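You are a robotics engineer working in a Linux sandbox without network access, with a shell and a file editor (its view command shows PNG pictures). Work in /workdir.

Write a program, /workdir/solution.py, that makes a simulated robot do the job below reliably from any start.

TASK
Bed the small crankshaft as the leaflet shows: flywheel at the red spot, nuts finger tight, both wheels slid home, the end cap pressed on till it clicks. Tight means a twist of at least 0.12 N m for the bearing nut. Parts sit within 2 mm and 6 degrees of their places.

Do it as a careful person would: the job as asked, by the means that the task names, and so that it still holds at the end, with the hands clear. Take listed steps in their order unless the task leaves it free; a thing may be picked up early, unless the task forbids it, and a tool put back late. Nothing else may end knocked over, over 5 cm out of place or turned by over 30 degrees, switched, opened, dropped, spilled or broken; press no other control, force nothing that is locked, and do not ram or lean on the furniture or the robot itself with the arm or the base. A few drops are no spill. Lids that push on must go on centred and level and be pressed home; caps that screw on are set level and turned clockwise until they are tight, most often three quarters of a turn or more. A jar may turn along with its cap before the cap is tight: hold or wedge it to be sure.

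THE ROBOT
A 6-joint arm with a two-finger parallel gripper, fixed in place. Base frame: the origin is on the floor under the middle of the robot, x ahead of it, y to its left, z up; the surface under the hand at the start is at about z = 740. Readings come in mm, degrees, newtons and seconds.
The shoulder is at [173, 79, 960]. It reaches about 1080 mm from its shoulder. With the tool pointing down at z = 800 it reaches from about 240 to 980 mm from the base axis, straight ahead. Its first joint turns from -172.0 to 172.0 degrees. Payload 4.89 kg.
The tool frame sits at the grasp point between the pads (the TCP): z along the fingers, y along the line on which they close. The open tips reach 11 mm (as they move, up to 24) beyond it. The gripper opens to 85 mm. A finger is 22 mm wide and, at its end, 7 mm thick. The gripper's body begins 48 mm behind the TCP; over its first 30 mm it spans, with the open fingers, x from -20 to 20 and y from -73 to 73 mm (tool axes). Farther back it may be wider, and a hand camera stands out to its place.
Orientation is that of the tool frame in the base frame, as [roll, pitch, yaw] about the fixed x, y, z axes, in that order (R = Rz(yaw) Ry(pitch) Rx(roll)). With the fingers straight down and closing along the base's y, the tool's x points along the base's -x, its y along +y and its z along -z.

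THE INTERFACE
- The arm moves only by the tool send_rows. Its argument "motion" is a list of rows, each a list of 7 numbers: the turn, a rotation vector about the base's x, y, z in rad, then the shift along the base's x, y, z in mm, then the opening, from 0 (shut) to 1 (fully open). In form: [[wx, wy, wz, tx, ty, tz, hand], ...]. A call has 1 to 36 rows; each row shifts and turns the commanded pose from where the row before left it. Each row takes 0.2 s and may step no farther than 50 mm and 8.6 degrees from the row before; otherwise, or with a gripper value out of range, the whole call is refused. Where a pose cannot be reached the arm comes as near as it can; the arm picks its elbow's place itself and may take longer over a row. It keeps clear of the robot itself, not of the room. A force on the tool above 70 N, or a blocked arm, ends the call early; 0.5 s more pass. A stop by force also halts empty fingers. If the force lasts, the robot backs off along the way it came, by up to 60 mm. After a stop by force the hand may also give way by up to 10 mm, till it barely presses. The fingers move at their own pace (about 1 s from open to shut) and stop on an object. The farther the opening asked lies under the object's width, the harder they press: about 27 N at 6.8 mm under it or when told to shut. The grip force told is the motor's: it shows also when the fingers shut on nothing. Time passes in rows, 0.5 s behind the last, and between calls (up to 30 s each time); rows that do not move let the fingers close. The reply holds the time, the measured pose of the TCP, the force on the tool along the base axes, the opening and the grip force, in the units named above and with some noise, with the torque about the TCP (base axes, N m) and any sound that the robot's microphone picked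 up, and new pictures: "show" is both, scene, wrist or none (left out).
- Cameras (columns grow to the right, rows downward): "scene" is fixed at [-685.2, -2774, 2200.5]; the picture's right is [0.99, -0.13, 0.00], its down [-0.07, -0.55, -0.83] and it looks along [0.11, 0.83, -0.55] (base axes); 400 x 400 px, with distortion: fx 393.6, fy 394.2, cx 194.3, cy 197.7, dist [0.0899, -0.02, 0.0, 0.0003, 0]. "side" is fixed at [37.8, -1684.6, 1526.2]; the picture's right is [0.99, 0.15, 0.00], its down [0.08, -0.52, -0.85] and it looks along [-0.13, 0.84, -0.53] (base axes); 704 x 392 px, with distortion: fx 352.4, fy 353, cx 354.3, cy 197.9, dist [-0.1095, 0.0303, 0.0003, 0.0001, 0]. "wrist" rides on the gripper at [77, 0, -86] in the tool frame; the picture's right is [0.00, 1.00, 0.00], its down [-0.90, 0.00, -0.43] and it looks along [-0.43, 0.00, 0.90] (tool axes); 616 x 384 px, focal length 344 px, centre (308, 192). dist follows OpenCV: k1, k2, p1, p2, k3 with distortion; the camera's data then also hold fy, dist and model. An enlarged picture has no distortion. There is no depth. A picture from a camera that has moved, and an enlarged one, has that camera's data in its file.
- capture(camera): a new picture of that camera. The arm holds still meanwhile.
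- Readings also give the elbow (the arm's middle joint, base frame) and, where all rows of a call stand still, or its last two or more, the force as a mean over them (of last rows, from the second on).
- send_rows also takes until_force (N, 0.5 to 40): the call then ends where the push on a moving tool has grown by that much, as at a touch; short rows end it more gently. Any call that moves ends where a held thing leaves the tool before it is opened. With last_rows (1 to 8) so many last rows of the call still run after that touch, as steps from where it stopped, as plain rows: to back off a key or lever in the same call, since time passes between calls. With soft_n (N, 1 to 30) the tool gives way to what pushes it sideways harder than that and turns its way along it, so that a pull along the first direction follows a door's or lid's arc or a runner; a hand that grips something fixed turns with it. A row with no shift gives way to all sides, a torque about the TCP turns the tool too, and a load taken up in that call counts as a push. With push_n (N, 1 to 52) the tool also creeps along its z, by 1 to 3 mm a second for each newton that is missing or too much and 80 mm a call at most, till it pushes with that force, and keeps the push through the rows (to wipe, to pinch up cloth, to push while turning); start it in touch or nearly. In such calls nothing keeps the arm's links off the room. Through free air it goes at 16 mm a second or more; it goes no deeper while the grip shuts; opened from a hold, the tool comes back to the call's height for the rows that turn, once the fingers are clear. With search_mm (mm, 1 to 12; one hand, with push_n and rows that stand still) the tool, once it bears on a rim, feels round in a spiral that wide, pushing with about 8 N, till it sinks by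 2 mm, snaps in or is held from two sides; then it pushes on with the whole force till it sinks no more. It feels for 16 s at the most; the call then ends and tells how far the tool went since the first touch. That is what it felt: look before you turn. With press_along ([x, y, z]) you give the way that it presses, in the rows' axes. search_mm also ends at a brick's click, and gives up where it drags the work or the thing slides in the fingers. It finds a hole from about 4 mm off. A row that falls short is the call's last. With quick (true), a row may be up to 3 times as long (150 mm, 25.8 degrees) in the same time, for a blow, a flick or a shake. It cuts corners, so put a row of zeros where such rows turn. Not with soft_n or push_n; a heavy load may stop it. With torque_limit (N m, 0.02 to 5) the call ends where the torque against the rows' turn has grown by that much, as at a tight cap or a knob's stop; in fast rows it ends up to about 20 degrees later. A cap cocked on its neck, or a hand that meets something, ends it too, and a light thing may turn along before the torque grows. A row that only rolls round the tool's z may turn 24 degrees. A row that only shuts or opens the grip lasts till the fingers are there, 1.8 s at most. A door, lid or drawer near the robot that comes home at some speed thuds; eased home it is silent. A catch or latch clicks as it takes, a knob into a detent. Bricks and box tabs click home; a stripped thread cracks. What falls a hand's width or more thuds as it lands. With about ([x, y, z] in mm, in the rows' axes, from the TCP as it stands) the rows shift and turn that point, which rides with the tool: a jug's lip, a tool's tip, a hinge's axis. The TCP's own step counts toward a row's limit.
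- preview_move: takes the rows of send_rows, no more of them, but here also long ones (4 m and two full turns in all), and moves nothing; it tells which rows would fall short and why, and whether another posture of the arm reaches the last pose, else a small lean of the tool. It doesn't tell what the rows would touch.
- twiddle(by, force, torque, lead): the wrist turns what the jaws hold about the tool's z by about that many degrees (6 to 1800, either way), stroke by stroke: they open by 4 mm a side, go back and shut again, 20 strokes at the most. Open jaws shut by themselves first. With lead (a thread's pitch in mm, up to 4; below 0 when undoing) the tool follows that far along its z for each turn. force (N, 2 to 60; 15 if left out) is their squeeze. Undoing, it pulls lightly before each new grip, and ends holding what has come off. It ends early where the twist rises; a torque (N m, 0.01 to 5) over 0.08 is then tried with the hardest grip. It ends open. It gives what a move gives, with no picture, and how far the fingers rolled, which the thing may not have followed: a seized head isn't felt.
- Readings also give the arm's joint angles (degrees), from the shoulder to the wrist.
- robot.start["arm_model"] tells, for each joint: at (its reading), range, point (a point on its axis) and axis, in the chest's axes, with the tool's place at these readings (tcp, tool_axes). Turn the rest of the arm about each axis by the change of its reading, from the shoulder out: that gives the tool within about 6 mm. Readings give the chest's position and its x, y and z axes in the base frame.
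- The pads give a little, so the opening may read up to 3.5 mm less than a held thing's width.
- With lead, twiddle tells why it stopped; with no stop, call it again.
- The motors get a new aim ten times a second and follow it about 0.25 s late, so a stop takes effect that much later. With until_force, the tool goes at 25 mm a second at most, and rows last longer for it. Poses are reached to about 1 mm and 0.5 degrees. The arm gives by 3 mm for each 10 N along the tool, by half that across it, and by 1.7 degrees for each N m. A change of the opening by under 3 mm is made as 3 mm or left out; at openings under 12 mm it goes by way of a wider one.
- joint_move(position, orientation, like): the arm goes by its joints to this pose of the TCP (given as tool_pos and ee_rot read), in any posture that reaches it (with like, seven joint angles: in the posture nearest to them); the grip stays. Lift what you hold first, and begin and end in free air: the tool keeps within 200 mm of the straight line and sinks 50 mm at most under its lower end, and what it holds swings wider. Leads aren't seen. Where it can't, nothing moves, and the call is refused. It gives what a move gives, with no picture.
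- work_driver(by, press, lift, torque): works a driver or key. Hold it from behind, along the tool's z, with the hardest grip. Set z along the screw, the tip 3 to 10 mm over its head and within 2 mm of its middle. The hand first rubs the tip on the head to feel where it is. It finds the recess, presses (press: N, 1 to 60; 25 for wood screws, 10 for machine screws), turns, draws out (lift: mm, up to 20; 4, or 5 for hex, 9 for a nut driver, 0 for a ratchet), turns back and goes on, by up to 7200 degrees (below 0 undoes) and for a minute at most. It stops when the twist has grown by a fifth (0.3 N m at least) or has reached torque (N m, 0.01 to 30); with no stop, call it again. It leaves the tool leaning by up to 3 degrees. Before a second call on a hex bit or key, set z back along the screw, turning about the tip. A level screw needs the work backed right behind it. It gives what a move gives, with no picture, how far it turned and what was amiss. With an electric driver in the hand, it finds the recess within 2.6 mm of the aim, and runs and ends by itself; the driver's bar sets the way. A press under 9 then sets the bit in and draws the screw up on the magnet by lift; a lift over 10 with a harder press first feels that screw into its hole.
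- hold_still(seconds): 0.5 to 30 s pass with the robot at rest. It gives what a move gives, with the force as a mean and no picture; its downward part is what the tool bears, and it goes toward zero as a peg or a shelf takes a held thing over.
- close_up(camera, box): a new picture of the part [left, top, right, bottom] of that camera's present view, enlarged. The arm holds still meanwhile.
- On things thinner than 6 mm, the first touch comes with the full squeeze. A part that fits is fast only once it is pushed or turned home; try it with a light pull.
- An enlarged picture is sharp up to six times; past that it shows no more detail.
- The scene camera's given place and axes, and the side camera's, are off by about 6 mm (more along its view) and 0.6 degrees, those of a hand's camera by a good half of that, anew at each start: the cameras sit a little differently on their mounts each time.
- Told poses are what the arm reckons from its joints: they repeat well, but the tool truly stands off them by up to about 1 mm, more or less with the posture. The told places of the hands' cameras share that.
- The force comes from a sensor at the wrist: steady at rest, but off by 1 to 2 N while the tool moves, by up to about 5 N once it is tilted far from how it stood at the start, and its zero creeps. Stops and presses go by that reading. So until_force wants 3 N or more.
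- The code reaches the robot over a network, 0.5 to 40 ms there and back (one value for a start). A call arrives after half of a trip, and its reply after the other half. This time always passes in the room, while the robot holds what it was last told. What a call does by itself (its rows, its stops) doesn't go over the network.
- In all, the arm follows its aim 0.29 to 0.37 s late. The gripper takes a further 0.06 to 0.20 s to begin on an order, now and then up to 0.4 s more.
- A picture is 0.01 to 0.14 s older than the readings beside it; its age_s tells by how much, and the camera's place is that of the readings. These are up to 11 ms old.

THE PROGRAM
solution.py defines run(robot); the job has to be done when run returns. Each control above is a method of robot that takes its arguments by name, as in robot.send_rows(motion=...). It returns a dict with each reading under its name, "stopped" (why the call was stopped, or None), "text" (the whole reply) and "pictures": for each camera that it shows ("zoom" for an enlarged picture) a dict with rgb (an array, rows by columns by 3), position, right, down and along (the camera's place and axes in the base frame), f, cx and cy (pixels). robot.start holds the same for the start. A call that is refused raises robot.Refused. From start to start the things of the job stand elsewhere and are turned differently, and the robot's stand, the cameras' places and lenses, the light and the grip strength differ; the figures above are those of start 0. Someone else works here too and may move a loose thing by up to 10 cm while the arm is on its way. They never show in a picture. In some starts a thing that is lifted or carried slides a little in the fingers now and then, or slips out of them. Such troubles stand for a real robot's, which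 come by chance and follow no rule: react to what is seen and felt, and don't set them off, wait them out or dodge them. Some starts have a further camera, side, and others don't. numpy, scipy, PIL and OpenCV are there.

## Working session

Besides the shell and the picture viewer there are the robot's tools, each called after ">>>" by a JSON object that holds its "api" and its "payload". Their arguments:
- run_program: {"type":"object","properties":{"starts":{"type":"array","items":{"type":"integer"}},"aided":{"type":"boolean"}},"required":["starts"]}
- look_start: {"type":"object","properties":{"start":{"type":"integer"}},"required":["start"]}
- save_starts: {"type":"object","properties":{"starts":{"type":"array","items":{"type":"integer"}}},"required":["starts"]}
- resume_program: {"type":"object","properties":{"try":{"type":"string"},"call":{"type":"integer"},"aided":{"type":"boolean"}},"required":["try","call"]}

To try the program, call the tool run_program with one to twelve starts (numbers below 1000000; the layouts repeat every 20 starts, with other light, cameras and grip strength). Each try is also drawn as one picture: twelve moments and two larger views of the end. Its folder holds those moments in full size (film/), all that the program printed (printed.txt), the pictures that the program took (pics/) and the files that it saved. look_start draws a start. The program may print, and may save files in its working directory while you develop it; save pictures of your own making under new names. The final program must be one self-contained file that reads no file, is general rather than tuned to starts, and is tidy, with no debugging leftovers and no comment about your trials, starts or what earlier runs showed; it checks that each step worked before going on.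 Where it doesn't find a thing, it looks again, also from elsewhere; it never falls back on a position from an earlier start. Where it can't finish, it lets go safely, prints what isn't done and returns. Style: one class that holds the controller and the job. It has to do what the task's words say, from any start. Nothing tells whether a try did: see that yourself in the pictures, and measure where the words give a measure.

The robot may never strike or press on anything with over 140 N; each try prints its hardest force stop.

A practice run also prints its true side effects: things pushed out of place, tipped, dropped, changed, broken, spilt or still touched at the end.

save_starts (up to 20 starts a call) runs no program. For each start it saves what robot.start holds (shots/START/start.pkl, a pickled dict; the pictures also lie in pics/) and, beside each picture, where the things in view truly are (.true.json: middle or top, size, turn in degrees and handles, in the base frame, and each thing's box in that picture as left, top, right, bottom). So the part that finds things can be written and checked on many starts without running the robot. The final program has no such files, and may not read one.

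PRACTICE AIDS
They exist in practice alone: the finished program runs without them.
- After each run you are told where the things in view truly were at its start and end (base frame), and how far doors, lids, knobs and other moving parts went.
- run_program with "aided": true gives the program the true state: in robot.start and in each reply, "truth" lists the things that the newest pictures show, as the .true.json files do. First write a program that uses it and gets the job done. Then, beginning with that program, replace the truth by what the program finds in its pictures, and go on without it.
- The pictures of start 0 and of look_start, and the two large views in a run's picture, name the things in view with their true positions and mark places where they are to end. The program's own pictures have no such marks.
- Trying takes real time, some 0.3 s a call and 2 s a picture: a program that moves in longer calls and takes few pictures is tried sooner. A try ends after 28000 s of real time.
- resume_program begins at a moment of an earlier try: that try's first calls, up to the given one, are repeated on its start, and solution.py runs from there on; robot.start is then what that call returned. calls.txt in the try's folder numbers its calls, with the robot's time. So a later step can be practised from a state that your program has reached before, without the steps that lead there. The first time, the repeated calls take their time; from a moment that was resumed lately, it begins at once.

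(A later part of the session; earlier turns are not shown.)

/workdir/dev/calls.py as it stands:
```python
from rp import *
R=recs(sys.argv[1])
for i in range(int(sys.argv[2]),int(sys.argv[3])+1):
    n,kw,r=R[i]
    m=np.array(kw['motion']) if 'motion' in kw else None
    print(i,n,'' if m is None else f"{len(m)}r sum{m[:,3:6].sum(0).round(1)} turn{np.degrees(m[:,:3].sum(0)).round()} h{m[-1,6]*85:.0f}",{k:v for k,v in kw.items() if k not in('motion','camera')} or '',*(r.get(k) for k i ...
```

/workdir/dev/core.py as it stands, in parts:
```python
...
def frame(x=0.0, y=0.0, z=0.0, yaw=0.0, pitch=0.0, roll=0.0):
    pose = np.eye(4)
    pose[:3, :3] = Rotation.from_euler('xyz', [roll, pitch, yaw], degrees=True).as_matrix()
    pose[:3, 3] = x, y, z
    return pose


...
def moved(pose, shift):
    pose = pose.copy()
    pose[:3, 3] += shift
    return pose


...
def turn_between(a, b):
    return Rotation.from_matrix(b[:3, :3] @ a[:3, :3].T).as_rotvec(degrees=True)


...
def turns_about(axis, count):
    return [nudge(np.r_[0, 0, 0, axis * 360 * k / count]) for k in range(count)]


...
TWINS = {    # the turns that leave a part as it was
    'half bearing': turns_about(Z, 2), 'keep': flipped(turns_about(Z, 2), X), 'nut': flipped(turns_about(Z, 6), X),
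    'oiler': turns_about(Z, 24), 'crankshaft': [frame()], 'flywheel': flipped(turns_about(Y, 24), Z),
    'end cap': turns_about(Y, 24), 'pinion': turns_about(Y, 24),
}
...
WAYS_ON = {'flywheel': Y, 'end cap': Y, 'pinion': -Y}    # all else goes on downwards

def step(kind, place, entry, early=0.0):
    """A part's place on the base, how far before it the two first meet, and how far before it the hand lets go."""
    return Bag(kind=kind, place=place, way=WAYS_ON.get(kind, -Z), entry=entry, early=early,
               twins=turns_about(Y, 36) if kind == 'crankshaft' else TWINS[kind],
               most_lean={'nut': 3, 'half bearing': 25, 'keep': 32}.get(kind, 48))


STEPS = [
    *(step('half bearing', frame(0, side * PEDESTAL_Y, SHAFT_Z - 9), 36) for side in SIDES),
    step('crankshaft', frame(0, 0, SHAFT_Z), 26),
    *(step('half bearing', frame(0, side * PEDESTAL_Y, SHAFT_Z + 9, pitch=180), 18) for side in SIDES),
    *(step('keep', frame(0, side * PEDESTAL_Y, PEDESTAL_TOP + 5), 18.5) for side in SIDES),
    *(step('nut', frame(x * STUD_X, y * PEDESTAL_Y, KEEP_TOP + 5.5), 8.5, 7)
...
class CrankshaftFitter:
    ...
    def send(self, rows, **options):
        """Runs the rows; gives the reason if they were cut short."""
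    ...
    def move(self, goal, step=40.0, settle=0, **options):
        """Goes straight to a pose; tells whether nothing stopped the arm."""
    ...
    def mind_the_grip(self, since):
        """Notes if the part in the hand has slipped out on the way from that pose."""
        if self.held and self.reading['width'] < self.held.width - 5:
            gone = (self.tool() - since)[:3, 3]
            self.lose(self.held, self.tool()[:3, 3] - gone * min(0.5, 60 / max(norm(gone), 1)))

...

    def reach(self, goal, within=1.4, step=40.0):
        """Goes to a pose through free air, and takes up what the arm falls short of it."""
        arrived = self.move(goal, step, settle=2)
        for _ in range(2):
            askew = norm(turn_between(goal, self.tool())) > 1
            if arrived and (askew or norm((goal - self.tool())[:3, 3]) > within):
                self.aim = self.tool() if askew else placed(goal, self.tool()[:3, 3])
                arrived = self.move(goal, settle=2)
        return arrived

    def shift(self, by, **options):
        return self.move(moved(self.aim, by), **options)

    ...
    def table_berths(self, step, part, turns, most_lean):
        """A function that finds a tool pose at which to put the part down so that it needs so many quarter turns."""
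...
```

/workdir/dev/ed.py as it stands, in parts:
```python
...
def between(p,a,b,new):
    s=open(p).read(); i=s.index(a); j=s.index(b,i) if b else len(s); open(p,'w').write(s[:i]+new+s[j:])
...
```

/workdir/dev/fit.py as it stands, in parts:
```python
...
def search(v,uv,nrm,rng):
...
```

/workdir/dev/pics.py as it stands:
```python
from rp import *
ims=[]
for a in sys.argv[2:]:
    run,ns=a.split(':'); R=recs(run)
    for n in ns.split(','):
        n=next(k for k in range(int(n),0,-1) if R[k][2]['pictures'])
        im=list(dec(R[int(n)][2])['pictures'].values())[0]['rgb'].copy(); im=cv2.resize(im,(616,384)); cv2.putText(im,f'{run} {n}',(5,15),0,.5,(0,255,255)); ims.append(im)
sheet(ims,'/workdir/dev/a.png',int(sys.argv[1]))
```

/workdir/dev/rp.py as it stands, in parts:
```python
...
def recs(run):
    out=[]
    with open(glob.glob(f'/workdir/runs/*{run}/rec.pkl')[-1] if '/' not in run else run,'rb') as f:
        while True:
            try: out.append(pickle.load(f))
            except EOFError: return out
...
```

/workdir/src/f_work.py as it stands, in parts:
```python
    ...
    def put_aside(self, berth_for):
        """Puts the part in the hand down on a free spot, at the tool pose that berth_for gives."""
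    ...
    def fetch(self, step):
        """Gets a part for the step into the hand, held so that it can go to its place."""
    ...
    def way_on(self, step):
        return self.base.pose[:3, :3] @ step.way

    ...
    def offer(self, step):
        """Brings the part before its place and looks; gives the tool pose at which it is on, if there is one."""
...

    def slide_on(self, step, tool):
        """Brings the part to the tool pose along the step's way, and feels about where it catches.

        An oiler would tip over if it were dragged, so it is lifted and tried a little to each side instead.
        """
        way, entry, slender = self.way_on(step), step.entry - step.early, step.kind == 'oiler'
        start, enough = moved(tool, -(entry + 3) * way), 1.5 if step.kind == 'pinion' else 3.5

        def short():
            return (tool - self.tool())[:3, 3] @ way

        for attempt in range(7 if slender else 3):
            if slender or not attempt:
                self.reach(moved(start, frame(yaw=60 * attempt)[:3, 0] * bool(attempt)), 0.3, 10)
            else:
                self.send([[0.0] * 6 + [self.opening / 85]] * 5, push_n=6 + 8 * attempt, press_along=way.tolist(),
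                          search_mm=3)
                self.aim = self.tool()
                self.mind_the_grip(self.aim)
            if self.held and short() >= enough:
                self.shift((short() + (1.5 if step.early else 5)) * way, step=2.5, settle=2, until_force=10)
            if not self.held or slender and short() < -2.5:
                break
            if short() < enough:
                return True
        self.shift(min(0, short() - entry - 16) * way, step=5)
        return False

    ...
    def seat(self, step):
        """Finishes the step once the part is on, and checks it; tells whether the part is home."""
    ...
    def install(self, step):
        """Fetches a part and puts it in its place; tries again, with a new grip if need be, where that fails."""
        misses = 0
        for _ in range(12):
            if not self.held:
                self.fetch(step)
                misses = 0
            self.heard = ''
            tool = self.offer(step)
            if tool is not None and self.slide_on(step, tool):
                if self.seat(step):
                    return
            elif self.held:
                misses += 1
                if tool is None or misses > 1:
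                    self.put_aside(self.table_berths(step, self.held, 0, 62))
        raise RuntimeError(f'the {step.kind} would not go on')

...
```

```bash
cd /workdir; grep -v ' SH ' runs/029_start136/log.txt | grep -B5 -A8 'slide_on False' | cut -c1-170; cat > dev/t50.py <<'EOF'
import glob,re,ast,numpy as np,collections,sys
D=collections.defaultdict(list)
for f in glob.glob('/workdir/runs/%s_*/log.txt'%sys.argv[1]):
    for l in open(f):
        m=re.match(r'\[(\d+)\] SH (\S+) (\S+) (\[.*\])',l)
        if m:
            v=ast.literal_eval(m.group(4))
            if v: D[m.group(2),m.group(3)].append((max(v[1::2] or [0]) if m.group(2)=='inspect' else max(v),f.split('/')[-2],m.group(1)))
for k in sorted(D):
    v=sorted(D[k]); print(k,len(v),'med',np.median([x[0] for x in v]),[(a,b[-3:],c) for a,b,c in v[:4]])
EOF
python dev/t50.py '02[89]'
```

```text
[348] take None   [142.1, 266.2, 91.4]
[352] see_held [-0.1  0.   0. ] [ 0.  -0.2 -0. ] w 15.2
[353] base_in_view [-0.2, 0.1, 0.2, 0.0]
[353] play_of_keep [ 0.05  0.32 -0.  ]
[353] offer [-3.5, 51.3, 131.3, 165.0, 7.3, 180.0]
[382] slide_on False off [ 1.  -0.3 25.7] F [-0.  1. -0.] calls 29 None
[384] see_held [ 4.1  0.  -2.4] [ 0.  21.4 -0. ] w 14.8
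[385] base_in_view [-0.3, 0.0, 0.2, 0.0]
[385] play_of_keep [ 0.19  0.24 -0.  ]
[385] offer [-6.7, 52.0, 128.3, 165.0, 28.7, 180.0]
[413] slide_on False off [ 1.3  0.7 24.7] F [1. 1. 1.] calls 28 None
[414] see_held [0.5 0.  0.9] [-0.  21.1  0. ] w 14.8
[420] put_aside None   [-234.4, 291.8, 59.3]
[420] == plan oiler ([-188.0, 304.0, 14.0, 135.0, 0.0, -0.0], 'cost 0.0', 'in_hand', [-0.0, -0.0, 23.1, 75.0, 0.0, 180.0], 27)  
[423] still_there False [0.0, 0.0, 0.0, 0.0, 0.0, 0.0]
[423] !! lose oiler [-188.  304.   14.] not held
[423] take None   [-188.1, 304.2, 92.3]
[431] map_parts [('oile', [-211.7, 298.5, 6.9, -75.7, -0.0, 88.0]), ('unkn', [-365.3, 330.6, -0.0, -0.0, -0.0, -0.0]), ('unkn', [-360.0, 84.4, -0.0, -0.0, -0.0, -0.0]), (
[431] search_space []
('base_in', 'True') 20 med 0.925 [(0.88, '134', '5'), (0.89, '129', '5'), (0.89, '132', '7'), (0.89, '133', '5')]
('calibrate', 'True') 20 med 0.895 [(0.85, '132', '19'), (0.87, '130', '17'), (0.87, '135', '18'), (0.88, '124', '17')]
('find_upright', 'True') 100 med 0.8 [(0.67, '129', '38'), (0.67, '135', '37'), (0.67, '136', '38'), (0.68, '137', '38')]
('inspect', 'crankshaft') 19 med 0.89 [(0.79, '144', '129'), (0.83, '129', '213'), (0.85, '128', '170'), (0.86, '130', '167')]
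('inspect', 'end_cap') 18 med 0.95 [(0.91, '144', '424'), (0.92, '131', '554'), (0.94, '128', '714'), (0.94, '132', '410')]
('inspect', 'flywheel') 19 med 0.88 [(0.2, '124', '644'), (0.81, '144', '399'), (0.85, '169', '421'), (0.86, '130', '501')]
('inspect', 'half_bearing') 78 med 0.95 [(0.9, '132', '182'), (0.91, '144', '152'), (0.91, '169', '198'), (0.92, '126', '217')]
('inspect', 'keep') 38 med 0.875 [(0.79, '136', '209'), (0.81, '128', '295'), (0.81, '136', '230'), (0.82, '128', '251')]
('inspect', 'nut') 73 med 0.92 [(0.89, '128', '370'), (0.89, '144', '242'), (0.92, '124', '366'), (0.92, '124', '389')]
('inspect', 'oiler') 36 med 0.85 [(0.73, '129', '1105'), (0.75, '169', '373'), (0.77, '132', '338'), (0.79, '130', '421')]
('inspect', 'pinion') 18 med 0.78 [(0.64, '144', '446'), (0.66, '136', '544'), (0.69, '132', '432'), (0.72, '124', '825')]
('play_of_keep', 'oiler') 41 med 0.85 [(0.63, '136', '385'), (0.68, '128', '590'), (0.69, '136', '332'), (0.69, '136', '459')]
('see_held', 'crankshaft') 19 med 0.76 [(0.64, '132', '128'), (0.64, '137', '125'), (0.67, '136', '138'), (0.67, '144', '120')]
('see_held', 'end_cap') 21 med 0.97 [(0.87, '126', '586'), (0.9, '127', '566'), (0.9, '129', '1203'), (0.91, '126', '603')]
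('see_held', 'flywheel') 20 med 0.83 [(0.48, '124', '683'), (0.55, '126', '517'), (0.65, '131', '479'), (0.76, '169', '405')]
('see_held', 'half_bearing') 92 med 0.95 [(0.87, '129', '270'), (0.88, '126', '90'), (0.88, '128', '81'), (0.88, '130', '97')]
('see_held', 'keep') 39 med 0.96 [(0.8, '132', '215'), (0.83, '131', '264'), (0.84, '129', '951'), (0.84, '134', '222')]
('see_held', 'nut') 83 med 1.0 [(0.82, '169', '321'), (0.87, '124', '424'), (0.89, '133', '388'), (0.92, '131', '330')]
('see_held', 'oiler') 47 med 0.97 [(0.8, '136', '441'), (0.83, '136', '458'), (0.88, '128', '548'), (0.9, '127', '440')]
('see_held', 'pinion') 21 med 0.89 [(0.31, '129', '1281'), (0.69, '130', '617'), (0.76, '124', '815'), (0.79, '129', '1353')]
('still_there', 'crankshaft') 26 med 0.8 [(0.7, '136', '129'), (0.73, '128', '152'), (0.74, '126', '141'), (0.74, '126', '180')]
('still_there', 'end_cap') 27 med 0.93 [(0.88, '136', '499'), (0.89, '126', '578'), (0.89, '128', '630'), (0.89, '131', '499')]
('still_there', 'flywheel') 24 med 0.86 [(0.8, '129', '1129'), (0.8, '136', '470'), (0.81, '127', '491'), (0.82, '126', '470')]
('still_there', 'half_bearing') 107 med 0.99 [(0.0, '124', '272'), (0.05, '169', '145'), (0.19, '145', '210'), (0.21, '133', '147')]
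('still_there', 'keep') 61 med 0.91 [(0.03, '134', '181'), (0.31, '129', '807'), (0.33, '129', '681'), (0.33, '129', '838')]
('still_there', 'nut') 89 med 1.0 [(0.0, '149', '287'), (0.87, '131', '324'), (0.92, '137', '295'), (0.96, '133', '421')]
('still_there', 'oiler') 46 med 0.96 [(0.29, '136', '423'), (0.86, '128', '540'), (0.87, '136', '449'), (0.88, '128', '564')]
('still_there', 'pinion') 33 med 0.77 [(0.63, '129', '1345'), (0.66, '124', '807'), (0.67, '130', '607'), (0.68, '129', '1342')]
```

```bash
cd /workdir/dev; grep -v ' SH ' ../runs/029_start136/log.txt | awk -F'[][]' '$2>=320 && $2<=470' | cut -c1-170; python calls.py 029_start136 351 384 | cut -c1-170; python pics.py 3 029_start136:352,353,384,385,414,458
```

```text
[320] base_in_view [-0.7, 0.2, -0.2, 0.0]
[320] inspect short 0.5 [-27.0, 50.0, 109.0, 46.0, -0.9, 0.1]
[320] tighten 0.0   [-55.0, 33.5, 206.8]
[320] == plan oiler ([-77.1, 254.9, 13.8, -0.0, -0.0, -0.0], 'cost 0.0', 'in_hand', [-0.0, -0.0, 23.1, -165.0, 0.0, -180.0], 27)  
[323] still_there True [0.2, 0.4, -0.1, 0.0, -0.0, 0.0]
[327] take None   [-77.0, 255.5, 91.2]
[331] see_held [-0.2 -0.  -0.3] [ 0.  -0.3  0. ] w 15.2
[332] base_in_view [-0.2, 0.3, 0.2, 0.0]
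[332] play_of_keep [0.24 0.26 0.  ]
[332] offer [-0.2, -49.3, 130.7, 165.0, -0.3, 180.0]
[336] slide_on True off [ 0.5 -0.3 -0.1] F [-0.  0.  1.] calls 4 stopped in row 9: the force on the tool changed by
[340] base_in_view [-0.6, 0.0, -0.3, 0.1]
[340] inspect short 0.7 [0.0, -50.0, 108.7, 0.1, -1.2, -0.9]
[340] == plan oiler ([142.6, 268.9, 13.8, -0.0, -0.0, -0.0], 'cost 0.9', 'in_hand', [-0.0, 0.0, 23.1, -90.0, 0.0, 172.5], 27)  
[343] still_there True [-0.2, 0.7, 0.1, -0.0, -0.0, -0.0]
[348] take None   [142.1, 266.2, 91.4]
[352] see_held [-0.1  0.   0. ] [ 0.  -0.2 -0. ] w 15.2
[353] base_in_view [-0.2, 0.1, 0.2, 0.0]
[353] play_of_keep [ 0.05  0.32 -0.  ]
[353] offer [-3.5, 51.3, 131.3, 165.0, 7.3, 180.0]
[382] slide_on False off [ 1.  -0.3 25.7] F [-0.  1. -0.] calls 29 None
[384] see_held [ 4.1  0.  -2.4] [ 0.  21.4 -0. ] w 14.8
[385] base_in_view [-0.3, 0.0, 0.2, 0.0]
[385] play_of_keep [ 0.19  0.24 -0.  ]
[385] offer [-6.7, 52.0, 128.3, 165.0, 28.7, 180.0]
[413] slide_on False off [ 1.3  0.7 24.7] F [1. 1. 1.] calls 28 None
[414] see_held [0.5 0.  0.9] [-0.  21.1  0. ] w 14.8
[420] put_aside None   [-234.4, 291.8, 59.3]
[420] == plan oiler ([-188.0, 304.0, 14.0, 135.0, 0.0, -0.0], 'cost 0.0', 'in_hand', [-0.0, -0.0, 23.1, 75.0, 0.0, 180.0], 27)  
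[423] still_there False [0.0, 0.0, 0.0, 0.0, 0.0, 0.0]
[423] !! lose oiler [-188.  304.   14.] not held
[423] take None   [-188.1, 304.2, 92.3]
[431] map_parts [('oile', [-211.7, 298.5, 6.9, -75.7, -0.0, 88.0]), ('unkn', [-365.3, 330.6, -0.0, -0.0, -0.0, -0.0]), ('unkn', [-360.0, 84.4, -0.0, -0.0, -0.0, -0.0]), (
[431] search_space []
[431] find_again None   [-213.7, 319.2, 111.2]
[431] == plan oiler ([-211.7, 298.5, 6.9, -75.7, -0.0, 88.0], 'cost 0.1', 'in_hand', [0.0, 0.0, 23.1, -90.0, 0.0, -92.0], 27) ASIDE 
[434] still_there True [0.2, -0.1, 0.0, 0.0, 0.3, 0.0]
[439] take None   [-211.6, 297.5, 84.4]
[441] see_held [-0.2 -0.   0.5] [-0.  -0.1 -0. ] w 13.7
[446] put_aside None   [-188.3, 303.6, 74.0]
[446] == plan oiler ([-188.0, 304.0, 7.1, -90.0, -0.0, 88.0], 'cost 7.2', 'in_hand', [2.2, 0.0, 29.3, 90.0, 0.0, -137.0], 27)  
[449] still_there True [0.1, -0.2, 1.1, -0.0, -0.1, 0.0]
[454] take None   [-212.0, 304.2, 81.3]
[458] see_held [0.3 0.5 0.3] [-0.  -0.1  0. ] w 15.2
[459] base_in_view [-0.6, 0.1, 0.3, 0.0]
[459] play_of_keep [-0.71  0.67 -0.  ]
[459] offer [-19.4, 55.1, 132.0, 165.1, 42.9, -180.0]
[463] slide_on True off [ 1.1 -0.7 -0.2] F [2. 1. 1.] calls 4 stopped in row 10: the force on the tool changed b
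[467] base_in_view [-0.7, -0.0, 0.5, 0.1]
[467] inspect short 0.6 [-0.0, 50.0, 108.6, 0.1, -1.2, -0.7]
[467] == plan flywheel ([5.0, -225.0, 61.5, -0.2, -0.0, -0.0], 'cost 0.2', 'in_hand', [0.0, 0.0, 54.0, -180.0, -0.0, -180.0], 28)  
[470] still_there True [0.5, 0.4, 0.0, 0.1, 0.0, -0.1]
351 send_rows 3r sum[  0.    0.  -15.7] turn[0. 0. 0.] h0  [607.3, 60.4, 896.0] [-0.1, 0.6, 0.4] 15.2 33.9
352 close_up  {'box': [200, 186, 416, 321]}
353 close_up  {'box': [53, 56, 566, 376]}
354 send_rows 4r sum[ -0.2   0.4 -12.8] turn[0. 0. 0.] h0  [607.3, 60.4, 883.6] [0.0, 0.8, 0.1] 15.2 33.4
355 send_rows 3r sum[-0.4  1.1 -0.3] turn[0. 0. 0.] h0  [607.3, 61.3, 883.5] [-0.2, 0.8, 0.3] 15.2 33.6
356 send_rows 3r sum[-0.4  0.2 -0.2] turn[0. 0. 0.] h0  [606.1, 62.1, 883.4] [0.2, 0.2, 0.0] 15.2 33.8
357 send_rows 9r sum[ -0.    0.  -17.1] turn[ 0. -0.  0.] h0 {'until_force': 10} [606.5, 62.1, 879.6] [-0.2, 0.5, 0.9] 15.2 33.9 stopped in row 5: the force on the tool c
358 send_rows 3r sum[0.9 0.2 3.7] turn[ 0.  0. -0.] h0  [607.5, 62.1, 883.5] [0.1, 0.5, 0.2] 15.2 34.0
359 send_rows 3r sum[-0.1  0.2 -0.2] turn[0. 0. 0.] h0  [607.5, 62.0, 883.6] [-0.1, 0.5, 0.1] 15.2 33.6
360 send_rows 3r sum[-0.1  0.3 -0.3] turn[0. 0. 0.] h0  [606.6, 63.2, 882.3] [0.1, 0.3, 0.4] 15.2 33.7
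361 send_rows 9r sum[ -0.   0. -16.] turn[0. 0. 0.] h0 {'until_force': 10} [607.0, 62.9, 879.9] [-0.2, 0.9, 1.5] 15.2 33.8 stopped in row 5: the force on the tool changed
362 send_rows 3r sum[-0.6 -0.6  3.4] turn[ 0.  0. -0.] h0  [606.2, 61.8, 882.8] [0.4, 0.7, -0.2] 15.2 33.3
363 send_rows 3r sum[0.2 0.5 0.5] turn[0. 0. 0.] h0  [606.8, 63.0, 883.6] [0.2, 0.5, 0.0] 15.2 33.9
364 send_rows 3r sum[-0.4 -0.7 -0.3] turn[0. 0. 0.] h0  [605.9, 62.2, 883.5] [-0.1, 0.3, -0.1] 15.2 33.7
365 send_rows 9r sum[ -0.    0.  -17.2] turn[ 0.  0. -0.] h0 {'until_force': 10} [606.9, 61.7, 879.5] [-0.3, 0.8, 0.7] 15.2 33.3 stopped in row 5: the force on the tool c
366 send_rows 3r sum[-1.  -0.2  3.8] turn[ 0.  0. -0.] h0  [604.7, 61.7, 883.3] [0.0, 0.7, -0.4] 15.2 34.1
367 send_rows 3r sum[ 1.2 -0.2  0. ] turn[0. 0. 0.] h0  [606.6, 61.8, 883.5] [-0.2, 0.8, 0.0] 15.2 33.5
368 send_rows 3r sum[-0.7 -0.3 -0.2] turn[0. 0. 0.] h0  [605.7, 61.5, 883.4] [0.1, 0.6, 0.0] 15.2 34.2
369 send_rows 9r sum[ -0.    0.  -17.1] turn[0. 0. 0.] h0 {'until_force': 10} [606.3, 61.2, 879.6] [0.3, 0.4, -0.1] 15.2 34.0 stopped in row 5: the force on the tool chan
370 send_rows 3r sum[ 0.1 -0.6  3.7] turn[ 0.  0. -0.] h0  [605.5, 60.8, 883.4] [-0.3, 0.8, -0.3] 15.2 33.6
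371 send_rows 3r sum[ 0.9 -0.2 -0.1] turn[0. 0. 0.] h0  [606.7, 59.8, 883.6] [-0.1, 0.7, 0.0] 15.2 34.0
372 send_rows 3r sum[-0.3  0.8 -0.3] turn[0. 0. 0.] h0  [606.6, 61.0, 882.3] [0.2, 0.7, 0.0] 15.2 34.2
373 send_rows 9r sum[ -0.   0. -16.] turn[-0.  0.  0.] h0 {'until_force': 10} [607.1, 60.8, 878.9] [0.0, 0.6, 0.3] 14.8 33.8 stopped in row 5: the force on the tool chang
374 send_rows 3r sum[ 0.3 -0.2  4.4] turn[-0. -0.  0.] h0  [607.1, 60.9, 882.9] [0.0, 0.7, 0.0] 14.8 33.8
375 send_rows 3r sum[ 0.3 -0.3  0.4] turn[0. 0. 0.] h0  [606.8, 60.7, 884.2] [0.2, 0.5, 0.1] 14.8 33.9
376 send_rows 3r sum[ 0.6 -0.1 -0.9] turn[0. 0. 0.] h0  [607.9, 60.8, 883.1] [-0.3, 0.6, -0.1] 14.8 33.9
377 send_rows 9r sum[ -0.    0.  -16.8] turn[-0.  0.  0.] h0 {'until_force': 10} [608.3, 60.7, 878.5] [0.0, 0.7, 0.1] 14.8 34.0 stopped in row 6: the force on the tool ch
378 send_rows 3r sum[-0.4  0.8  4.8] turn[ 0.  0. -0.] h0  [607.5, 61.7, 883.5] [-0.2, 0.5, 0.2] 14.8 34.6
379 send_rows 3r sum[ 0.4 -0.2 -0.2] turn[0. 0. 0.] h0  [607.5, 61.7, 883.4] [-0.1, 0.5, 0.1] 14.8 33.5
380 send_rows 3r sum[ 0.4 -0.2 -0.1] turn[0. 0. 0.] h0  [607.5, 61.7, 883.4] [0.3, 0.4, 0.1] 14.8 33.4
381 send_rows 9r sum[ -0.    0.  -17.1] turn[-0.  0. -0.] h0 {'until_force': 10} [608.5, 60.5, 877.7] [-0.1, 0.7, 0.3] 14.8 34.0 stopped in row 6: the force on the tool c
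382 send_rows 4r sum[ 0.  -0.  18.6] turn[-0. -0.  0.] h0  [607.9, 61.2, 897.0] [-0.3, 0.7, 0.0] 14.8 33.8
383 send_rows 3r sum[-1.5  0.5 -0.2] turn[ 0. -0. -0.] h0  [606.7, 61.4, 897.0] [-0.3, 0.8, -0.1] 14.8 33.9
384 close_up  {'box': [200, 186, 416, 321]}
```

View /workdir/dev/a.png

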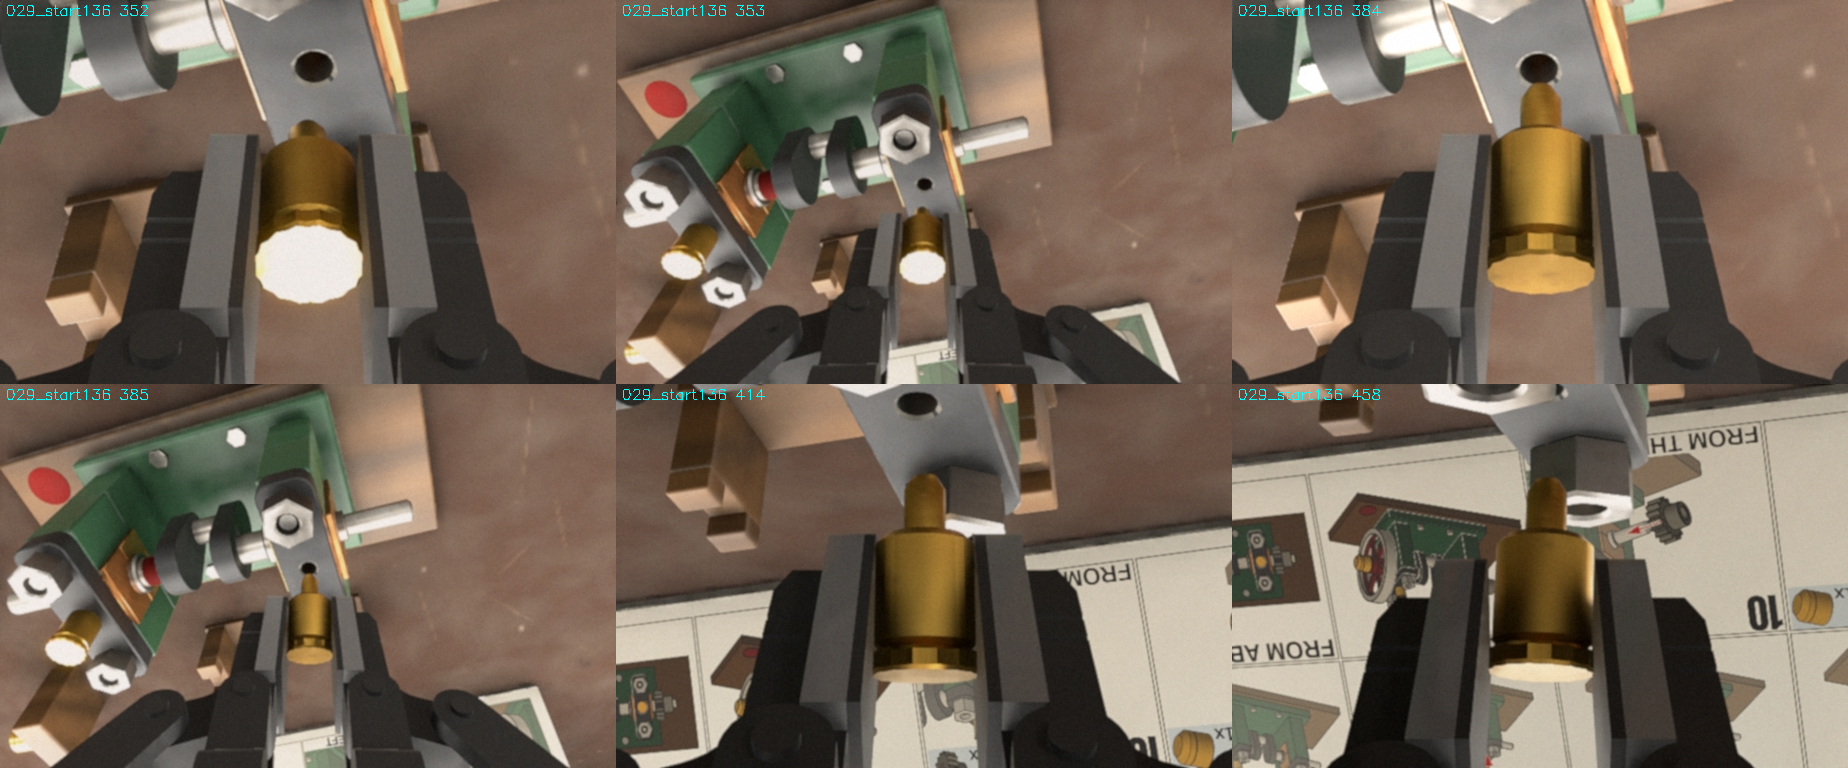

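```bash
cd /workdir; cat > dev/t51.py <<'EOF'
import glob,re,numpy as np,sys
rows=[]
for f in sorted(glob.glob('/workdir/runs/02[6-9]_*/log.txt')):
    kind=None
    for l in open(f):
        if '== plan' in l: kind=l.split('== plan ')[1].split(' (')[0].strip()
        if kind!='oiler' or ' SH ' in l: continue
        nums=lambda s:np.array([float(x) for x in re.findall(r'-?\d+\.?\d*',s)])
        if 'play_of_keep' in l: play=nums(l.split('play_of_keep')[1])
        if 'base_in_view' in l: biv=nums(l.split('base_in_view')[1])
        if 'see_held' in l: sh=nums(l.split('see_held')[1])
        if '] offer [' in l: off=nums(l.split('offer')[1])
        if 'slide_on' in l:
            o=nums(l.split('off ')[1].split('F')[0]); c=int(re.search(r'calls (\d+)',l).group(1))
            rows.append((f.split('/')[-2],l.split()[0],'True' in l,c,o,play[:2],biv[:2],sh[:2],off[3:5],off[1]))
print(len(rows)); 
from collections import Counter
print(sorted(Counter(r[3] for r in rows).items()))
ok=[r for r in rows if r[2]]
O=np.array([r[4][:2] for r in ok]); print(O.mean(0),O.std(0))
for name,k in (('play',5),('biv',6),('sh',7)):
    P=np.array([r[k] for r in ok]); print(name,P.mean(0).round(2),P.std(0).round(2),[np.polyfit(P[:,i],O[:,i],1).round(2) for i in (0,1)])
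for r in rows:
    if r[3]>5: print(*r)
EOF
python dev/t51.py
```

```text
Traceback (most recent call last):
  File "/workdir/dev/t51.py", line 15, in <module>
    rows.append((f.split('/')[-2],l.split()[0],'True' in l,c,o,play[:2],biv[:2],sh[:2],off[3:5],off[1]))
                                                               ^^^^
NameError: name 'play' is not defined
```

```bash
cd /workdir; sed -i 's/02\[6-9\]/02[7-9]/' dev/t51.py; python dev/t51.py
```

```text
Traceback (most recent call last):
  File "/workdir/dev/t51.py", line 15, in <module>
    rows.append((f.split('/')[-2],l.split()[0],'True' in l,c,o,play[:2],biv[:2],sh[:2],off[3:5],off[1]))
                                                               ^^^^
NameError: name 'play' is not defined
```

```bash
cd /workdir; sed -i 's/^    kind=None/    kind=None; play=np.zeros(3)/' dev/t51.py; python dev/t51.py
```

```text
65
[(2, 5), (3, 2), (4, 52), (7, 1), (24, 1), (27, 2), (28, 1), (29, 1)]
[ 0.37       -0.11166667] [0.31691219 0.28640977]
play [-0.03  0.05] [0.27 0.22] [array([-0.21,  0.36]), array([-0.18, -0.1 ])]
biv [-0.25  0.05] [0.26 0.21] [array([-0.32,  0.29]), array([-0.65, -0.08])]
sh [-0.06  0.03] [0.17 0.11] [array([-0.08,  0.37]), array([-0.36, -0.1 ])]
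027_start122 [352] True 7 [ 1.1  0.2 -1.3] [0. 0.] [-0.6  0.2] [-0.  -0.1] [150.2  -0. ] 50.1
028_start124 [494] False 27 [ 1.7 -0.3 24.9] [-0.01  0.03] [-0.3 -0.2] [-0.1 -0. ] [150.   -0.2] -50.6
028_start124 [521] False 24 [ 0.9 -0.1 25.4] [-0.05 -0.  ] [-0.4  0. ] [2.3 0.1] [150.   17.6] -48.2
028_start126 [456] False 27 [ 1.3  0.6 24.6] [0.91 0.12] [-1.3  0.3] [-0.2  0. ] [ 1.5e+02 -1.0e-01] 50.4
029_start136 [382] False 29 [ 1.  -0.3 25.7] [0.05 0.32] [-0.2  0.1] [-0.1  0. ] [165.    7.3] 51.3
029_start136 [413] False 28 [ 1.3  0.7 24.7] [0.19 0.24] [-0.3  0. ] [4.1 0. ] [165.   28.7] 52.0
```

```bash
cd /workdir/dev; grep -v ' SH ' ../runs/028_start124/log.txt | awk -F'[][]' '$2>=455 && $2<=600' | cut -c1-150 | grep -v 'search_space\|map_parts'; python calls.py 028_start124 467 494 | grep until | cut -c1-130; grep -v ' SH ' ../runs/028_start126/log.txt | awk -F'[][]' '$2>=420 && $2<=470' | cut -c1-150;  python calls.py 028_start126 429 466 | grep until | cut -c1-130;  python calls.py 029_start136 385 413 | grep until | cut -c1-130
```

```text
[457] still_there True [0.3, -0.3, -0.1, -0.0, -0.0, 0.0]
[462] take None   [-112.2, 58.1, 90.9]
[466] see_held [-0.1 -0.  -0.3] [ 0.  -0.2  0. ] w 15.4
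[467] base_in_view [-0.3, -0.2, -0.1, 0.0]
[467] play_of_keep [-0.01  0.03 -0.  ]
[467] offer [0.6, -50.6, 130.2, 150.0, -0.2, 180.0]
[494] slide_on False off [ 1.7 -0.3 24.9] F [-0.  0. -1.] calls 27 None
[496] see_held [2.3 0.1 0. ] [ 0.  17.8 -0. ] w 15.4
[497] base_in_view [-0.4, 0.0, -0.1, 0.0]
[497] play_of_keep [-0.05 -0.    0.  ]
[497] offer [-3.7, -48.2, 130.1, 150.0, 17.6, 180.0]
[521] slide_on False off [ 0.9 -0.1 25.4] F [ 0.  1. -1.] calls 24 None
[522] see_held [ 3.3  0.  -3.1] [-0.  14.7  0. ] w 14.7
[528] put_aside None   [-209.1, -202.9, 71.4]
[528] == plan oiler ([-41.2, 172.0, 13.8, 0.0, -0.0, -0.0], 'cost 0.0', 'in_hand', [0.0, -0.0, 23.1, -180.0, 0.0, -180.0], 27) 
[532] still_there True [0.2, -0.1, -0.1, -0.0, -0.0, -0.0]
[536] take None   [-40.7, 171.5, 91.5]
[540] see_held [ 0.   0.1 -0.4] [-0.  -0.2 -0. ] w 15.4
[541] base_in_view [-0.2, -0.2, -0.2, 0.0]
[541] play_of_keep [-0.01  0.02 -0.  ]
[541] offer [0.2, -50.5, 129.9, 150.0, -0.2, -180.0]
[545] slide_on True off [-0.  -0.1  0.2] F [0. 1. 0.] calls 4 stopped in row 10: the force on the tool changed b
[549] base_in_view [-0.6, 0.2, 0.2, -0.0]
[549] inspect short 0.4 [-0.0, -50.0, 108.4, -0.0, -0.8, -0.7]
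[549] == plan oiler ([-188.0, -224.0, 14.0, -180.0, 0.0, 0.0], 'cost 0.0', 'in_hand', [0.0, 0.0, 23.1, -60.0, 0.0, 180.0], 27) 
[552] still_there True [1.4, -1.0, -0.0, 0.0, 0.0, 0.0]
[557] take None   [-189.9, -222.6, 91.9]
[561] see_held [-0.3  0.  -0.4] [ 0.  -0.2  0. ] w 15.4
[562] base_in_view [0.1, -0.3, 0.1, -0.0]
[562] play_of_keep [-0.6  -0.02 -0.  ]
[562] offer [-1.1, 49.8, 130.5, 165.0, -0.2, 180.0]
[566] slide_on True off [ 0.8 -0.4  0.3] F [-0.  0. -1.] calls 4 stopped in row 9: the force on the tool changed by
[570] base_in_view [-0.6, -0.6, 0.1, 0.0]
[570] inspect short 0.5 [0.0, 50.0, 108.5, 0.0, -1.1, -0.5]
[570] == plan flywheel ([4.9, -224.4, 61.9, 0.0, -0.0, -0.0], 'cost 0.2', 'in_hand', [0.0, 0.0, 54.0, -180.0, -0.0, -180.0], 28) 
[573] still_there True [-0.2, -0.1, 0.1, -0.1, 0.0, 0.0]
[577] take None   [4.6, -260.0, 115.2]
[581] !! lose flywheel [  -0. -132.  172.] DROP
[581] offer False
[600] novelties [([-1.0, -112.0, 56.0], 3530), ([-23.0, 2.0, 53.0], 1676), ([83.0, -33.0, 114.0], 17), ([105.0, -4.0, 26.0], 193)]
471 send_rows 9r sum[ -0.    0.  -16.8] turn[0. 0. 0.] h0 {'until_force': 10} [610.3, -141.3, 879.0] [0.3, -0.2, 0.6] 15.4 26.7 st
473 send_rows 9r sum[ -0.    0.  -16.9] turn[ 0.  0. -0.] h0 {'until_force': 10} [611.1, -139.4, 879.0] [0.2, -0.1, 0.7] 15.4 26.9
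477 send_rows 10r sum[ -0.    0.  -17.6] turn[ 0. -0. -0.] h0 {'until_force': 10} [610.7, -140.7, 878.7] [0.0, 0.2, 0.5] 15.4 27.3
481 send_rows 9r sum[ -0.    0.  -17.2] turn[0. 0. 0.] h0 {'until_force': 10} [610.0, -140.7, 878.6] [0.6, 0.4, 0.3] 15.4 27.2 sto
485 send_rows 9r sum[ -0.    0.  -16.7] turn[0. 0. 0.] h0 {'until_force': 10} [609.7, -141.8, 878.1] [-0.1, 0.4, 0.0] 15.4 26.8 st
489 send_rows 9r sum[ -0.    0.  -17.2] turn[0. 0. 0.] h0 {'until_force': 10} [611.9, -142.2, 877.7] [0.8, 0.1, 0.7] 15.4 26.7 sto
493 send_rows 9r sum[ -0.    0.  -16.6] turn[ 0.  0. -0.] h0 {'until_force': 10} [612.3, -140.9, 877.3] [0.7, 0.3, 0.3] 15.4 27.0 
[424] take None   [272.6, 377.6, 92.5]
[428] see_held [-0.2  0.  -0.3] [-0.  -0.1 -0. ] w 15.3
[429] base_in_view [-1.3, 0.3, 0.9, 0.0]
[429] play_of_keep [0.91 0.12 0.  ]
[429] offer [-0.5, 50.4, 131.6, 150.0, -0.1, -180.0]
[456] slide_on False off [ 1.3  0.6 24.6] F [ 0.  1. -1.] calls 27 None
[458] see_held [ 0.9 -0.1  0.7] [-0.   9.1  0. ] w 15.3
[459] base_in_view [-0.7, 0.1, 0.7, 0.1]
[459] play_of_keep [ 0.54 -0.37 -0.  ]
[459] offer [-2.7, 51.2, 132.0, 150.1, 9.1, -180.0]
[463] slide_on True off [ 0.7 -0.3 -1.7] F [1. 0. 1.] calls 4 stopped in row 9: the force on the tool changed by
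[467] base_in_view [-0.2, 0.3, 0.6, 0.0]
[467] inspect short 0.5 [0.0, 50.0, 108.5, 0.0, -0.8, -0.6]
[467] == plan flywheel ([5.3, -225.4, 61.4, 0.3, -0.0, 0.0], 'cost 0.2', 'in_hand', [0.0, 0.0, 54.0, 180.0, -0.0, 180.0], 28) 
[470] still_there True [0.1, 0.7, 0.2, -0.3, 0.0, -0.1]
433 send_rows 10r sum[ -0.   -0.  -17.8] turn[ 0. -0.  0.] h0 {'until_force': 10} [559.6, -89.5, 879.9] [0.2, 0.4, 0.8] 15.3 33.1 
435 send_rows 9r sum[ -0.   -0.  -17.1] turn[ 0. -0.  0.] h0 {'until_force': 10} [560.8, -89.0, 880.1] [0.1, 0.7, 0.9] 15.3 33.0 s
439 send_rows 9r sum[ -0.   -0.  -17.1] turn[ 0. -0. -0.] h0 {'until_force': 10} [559.3, -89.6, 879.9] [0.1, 0.8, 0.6] 15.3 32.7 s
443 send_rows 9r sum[ -0.   -0.  -15.9] turn[ 0. -0.  0.] h0 {'until_force': 10} [559.9, -90.7, 879.6] [-0.1, 0.8, 0.6] 15.3 32.5 
447 send_rows 9r sum[ -0.   -0.  -16.8] turn[0. 0. 0.] h0 {'until_force': 10} [560.0, -90.7, 879.6] [0.3, 0.7, 1.0] 15.3 32.7 stop
451 send_rows 9r sum[ -0.   -0.  -16.8] turn[-0.  0. -0.] h0 {'until_force': 10} [561.6, -90.7, 879.3] [0.1, 0.7, 0.7] 15.3 32.8 s
455 send_rows 10r sum[ -0.   -0.  -17.7] turn[ 0. -0. -0.] h0 {'until_force': 10} [561.9, -89.6, 879.5] [0.1, 0.6, 0.7] 15.3 32.9 
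463 send_rows 9r sum[ -0.   -0.  -16.9] turn[0. 0. 0.] h0 {'until_force': 10} [558.8, -89.5, 870.5] [1.1, 0.3, 1.0] 15.3 33.0 stop
389 send_rows 9r sum[ -0.    0.  -16.4] turn[0. 0. 0.] h0 {'until_force': 10} [603.1, 61.8, 877.3] [0.7, 0.8, 2.0] 14.8 34.0 stopp
393 send_rows 10r sum[ -0.    0.  -17.8] turn[ 0.  0. -0.] h0 {'until_force': 10} [603.9, 62.5, 877.1] [0.2, 1.4, 2.4] 14.8 34.1 s
397 send_rows 9r sum[ -0.    0.  -16.5] turn[0. 0. 0.] h0 {'until_force': 10} [602.8, 63.3, 876.9] [0.2, 0.9, 2.3] 14.8 33.8 stopp
401 send_rows 9r sum[ -0.    0.  -16.6] turn[-0.  0. -0.] h0 {'until_force': 10} [603.3, 61.2, 877.0] [0.4, 1.0, 2.0] 14.8 33.8 st
405 send_rows 9r sum[ -0.    0.  -16.7] turn[ 0.  0. -0.] h0 {'until_force': 10} [603.3, 60.9, 876.8] [0.9, 0.9, 1.5] 14.8 33.7 st
409 send_rows 9r sum[ -0.    0.  -16.5] turn[-0.  0.  0.] h0 {'until_force': 10} [603.7, 61.4, 876.5] [0.6, 0.8, 1.3] 14.8 34.0 st
412 send_rows 9r sum[ -0.   0. -17.] turn[ 0.  0. -0.] h0 {'until_force': 10} [604.8, 62.2, 876.0] [0.7, 1.2, 1.3] 14.8 33.4 stopp
```

```bash
cd /workdir/dev; cat > t52.py <<'EOF'
from rp import *
E=[];D=[];T=[]
for d in sorted(glob.glob('/workdir/runs/02[79]_start*')):
    R=recs(os.path.basename(d))
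    S=lambda k:np.array(R[k][1]['motion'])[:,3:6].sum(0) if R[k][0]=='send_rows' else np.full(3,99.)
    P=lambda k:np.array(R[k][2]['tool_pos'])
    for i in range(5,len(R)):
        if R[i][0]=='send_rows' and R[i][1].get('until_force')==10 and abs(S(i)[2])>3 and norm(S(i-1))<2.5 and norm(S(i-2))<2.5 and R[i-3][0]=='send_rows':
            goal=P(i-2)+S(i-1)
            E.append([P(i-3)-goal,P(i-2)-goal,P(i-1)-goal,P(i)-goal])
        if R[i][0]=='send_rows' and R[i][1].get('until_force')==8 and abs(S(i)[2]+32)<0.3 and not R[i][2]['stopped']:
            T.append((P(i)-P(i-1)-S(i),norm(S(i-1)),P(i)))
E=np.array(E); print(len(E)); print('mean',E.mean(0)); print('std',E.std(0))
for a,b in ((0,1),(1,2),(2,3),(0,2),(1,3),(0,3)): print(a,b,[np.corrcoef(E[:,a,k],E[:,b,k])[0,1].round(2) for k in range(2)])
for small in (0,1):
    t=np.array([x[0] for x in T if (x[1]<3)==small]); print('descent after small' if small else 'descent after big',len(t),t.mean(0),t.std(0))
EOF
python t52.py
```

```text
279
mean [[  0.08  -0.03  -0.13]
 [  0.06  -0.01  -0.03]
 [ -0.04   0.05   0.02]
 [  0.19  -0.04 -16.17]]
std [[ 0.49  0.5   0.39]
 [ 0.42  0.41  0.35]
 [ 0.44  0.39  0.39]
 [ 0.36  0.31 12.42]]
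0 1 [np.float64(-0.26), np.float64(-0.3)]
1 2 [np.float64(-0.47), np.float64(-0.39)]
2 3 [np.float64(0.41), np.float64(0.45)]
0 2 [np.float64(-0.12), np.float64(-0.16)]
1 3 [np.float64(-0.35), np.float64(-0.41)]
0 3 [np.float64(-0.13), np.float64(-0.08)]
descent after big 208 [ 0.11 -0.   -0.15] [0.31 0.28 0.39]
descent after small 179 [ 0.06 -0.03 -0.13] [0.33 0.29 0.36]
```

```bash
cd /workdir/dev; cat > e63.py <<'EOF'
exec(open('ed.py').read())
between(B,"    def reach(self, goal","    def shift(self",'''    def reach(self, goal, within=1.4, step=40.0):
        """Goes to a pose through free air, and takes up what the arm falls short of it on average."""
        arrived = self.move(goal, step, settle=2)
        for count in (1, 2, 3):
            askew, off = norm(turn_between(goal, self.tool())) > 1, (self.tool() - goal)[:3, 3]
            if not arrived or not askew and norm(off) < within:
                break
            self.aim = self.tool() if askew else moved(goal, off / count)
            arrived = self.move(goal, settle=2)
        return arrived

''')
between(F,"    def slide_on(self","            if self.held and short() >= enough:",'''    def slide_on(self, step, tool):
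        """Brings the part to the tool pose along the step's way, and feels about where it catches.

        An oiler would tip over if it were dragged, so it gets one straight push only.
        """
        way, entry, slender = self.way_on(step), step.entry - step.early, step.kind == 'oiler'
        enough = 1.5 if step.kind == 'pinion' else 3.5

        def short():
            return (tool - self.tool())[:3, 3] @ way

        self.reach(moved(tool, -(entry + 3) * way), 0.3, 10)
        for attempt in range(1 if slender else 3):
            if attempt:
                self.send([[0.0] * 6 + [self.opening / 85]] * 5, push_n=6 + 8 * attempt, press_along=way.tolist(),
                          search_mm=3)
                self.aim = self.tool()
                self.mind_the_grip(self.aim)
''')
between(F,"        misses = 0\n        for _ in range(12):","        raise RuntimeError(f'the {step.kind} would not go on')",'''        misses = 0
        for _ in range(6 * len(step.aims)):
            if not self.held:
                self.fetch(step)
                misses = 0
            self.heard = ''
            tool = self.offer(step)
            if tool is not None and self.slide_on(step, tool @ step.aims[misses % len(step.aims)]):
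                if self.seat(step):
                    return
            elif self.held:
                misses += 1
                if tool is None or misses >= len(step.aims):
                    self.put_aside(self.table_berths(step, self.held, 0, 62))
''')
between(A,"def step(kind, place","STEPS = [",'''def step(kind, place, entry, early=0.0):
    """A part's place on the base, how far before it the two first meet, and how far before it the hand lets go.

    aims are where the hand aims in each try with the same grip, as shifts from the pose that the pictures give.
    """
    aside = [frame(y=0.8), frame(y=-0.8), frame(x=0.8), frame(x=-0.8)] if kind == 'oiler' else []
    return Bag(kind=kind, place=place, way=WAYS_ON.get(kind, -Z), entry=entry, early=early,
               aims=[frame(), frame(), *aside], most_lean={'nut': 3, 'half bearing': 25, 'keep': 32}.get(kind, 48),
               twins=turns_about(Y, 36) if kind == 'crankshaft' else TWINS[kind])


''')
EOF
python e63.py; cd ..; sed -n '/def slide_on/,/def run_down/p' src/f_work.py; bash dev/build.sh dev/x3.py; rm -rf /tmp/src_031; cp -r src /tmp/src_031; awk 'length>120{print FILENAME": "FNR": "length}' src/*.py
```

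```text
    def slide_on(self, step, tool):
        """Brings the part to the tool pose along the step's way, and feels about where it catches.

        An oiler would tip over if it were dragged, so it gets one straight push only.
        """
        way, entry, slender = self.way_on(step), step.entry - step.early, step.kind == 'oiler'
        enough = 1.5 if step.kind == 'pinion' else 3.5

        def short():
            return (tool - self.tool())[:3, 3] @ way

        self.reach(moved(tool, -(entry + 3) * way), 0.3, 10)
        for attempt in range(1 if slender else 3):
            if attempt:
                self.send([[0.0] * 6 + [self.opening / 85]] * 5, push_n=6 + 8 * attempt, press_along=way.tolist(),
                          search_mm=3)
                self.aim = self.tool()
                self.mind_the_grip(self.aim)
            if self.held and short() >= enough:
                self.shift((short() + (1.5 if step.early else 5)) * way, step=2.5, settle=2, until_force=10)
            if not self.held or slender and short() < -2.5:
                break
            if short() < enough:
                return True
        self.shift(min(0, short() - entry - 16) * way, step=5)
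        return False

    def run_down(self, seat, short):
```

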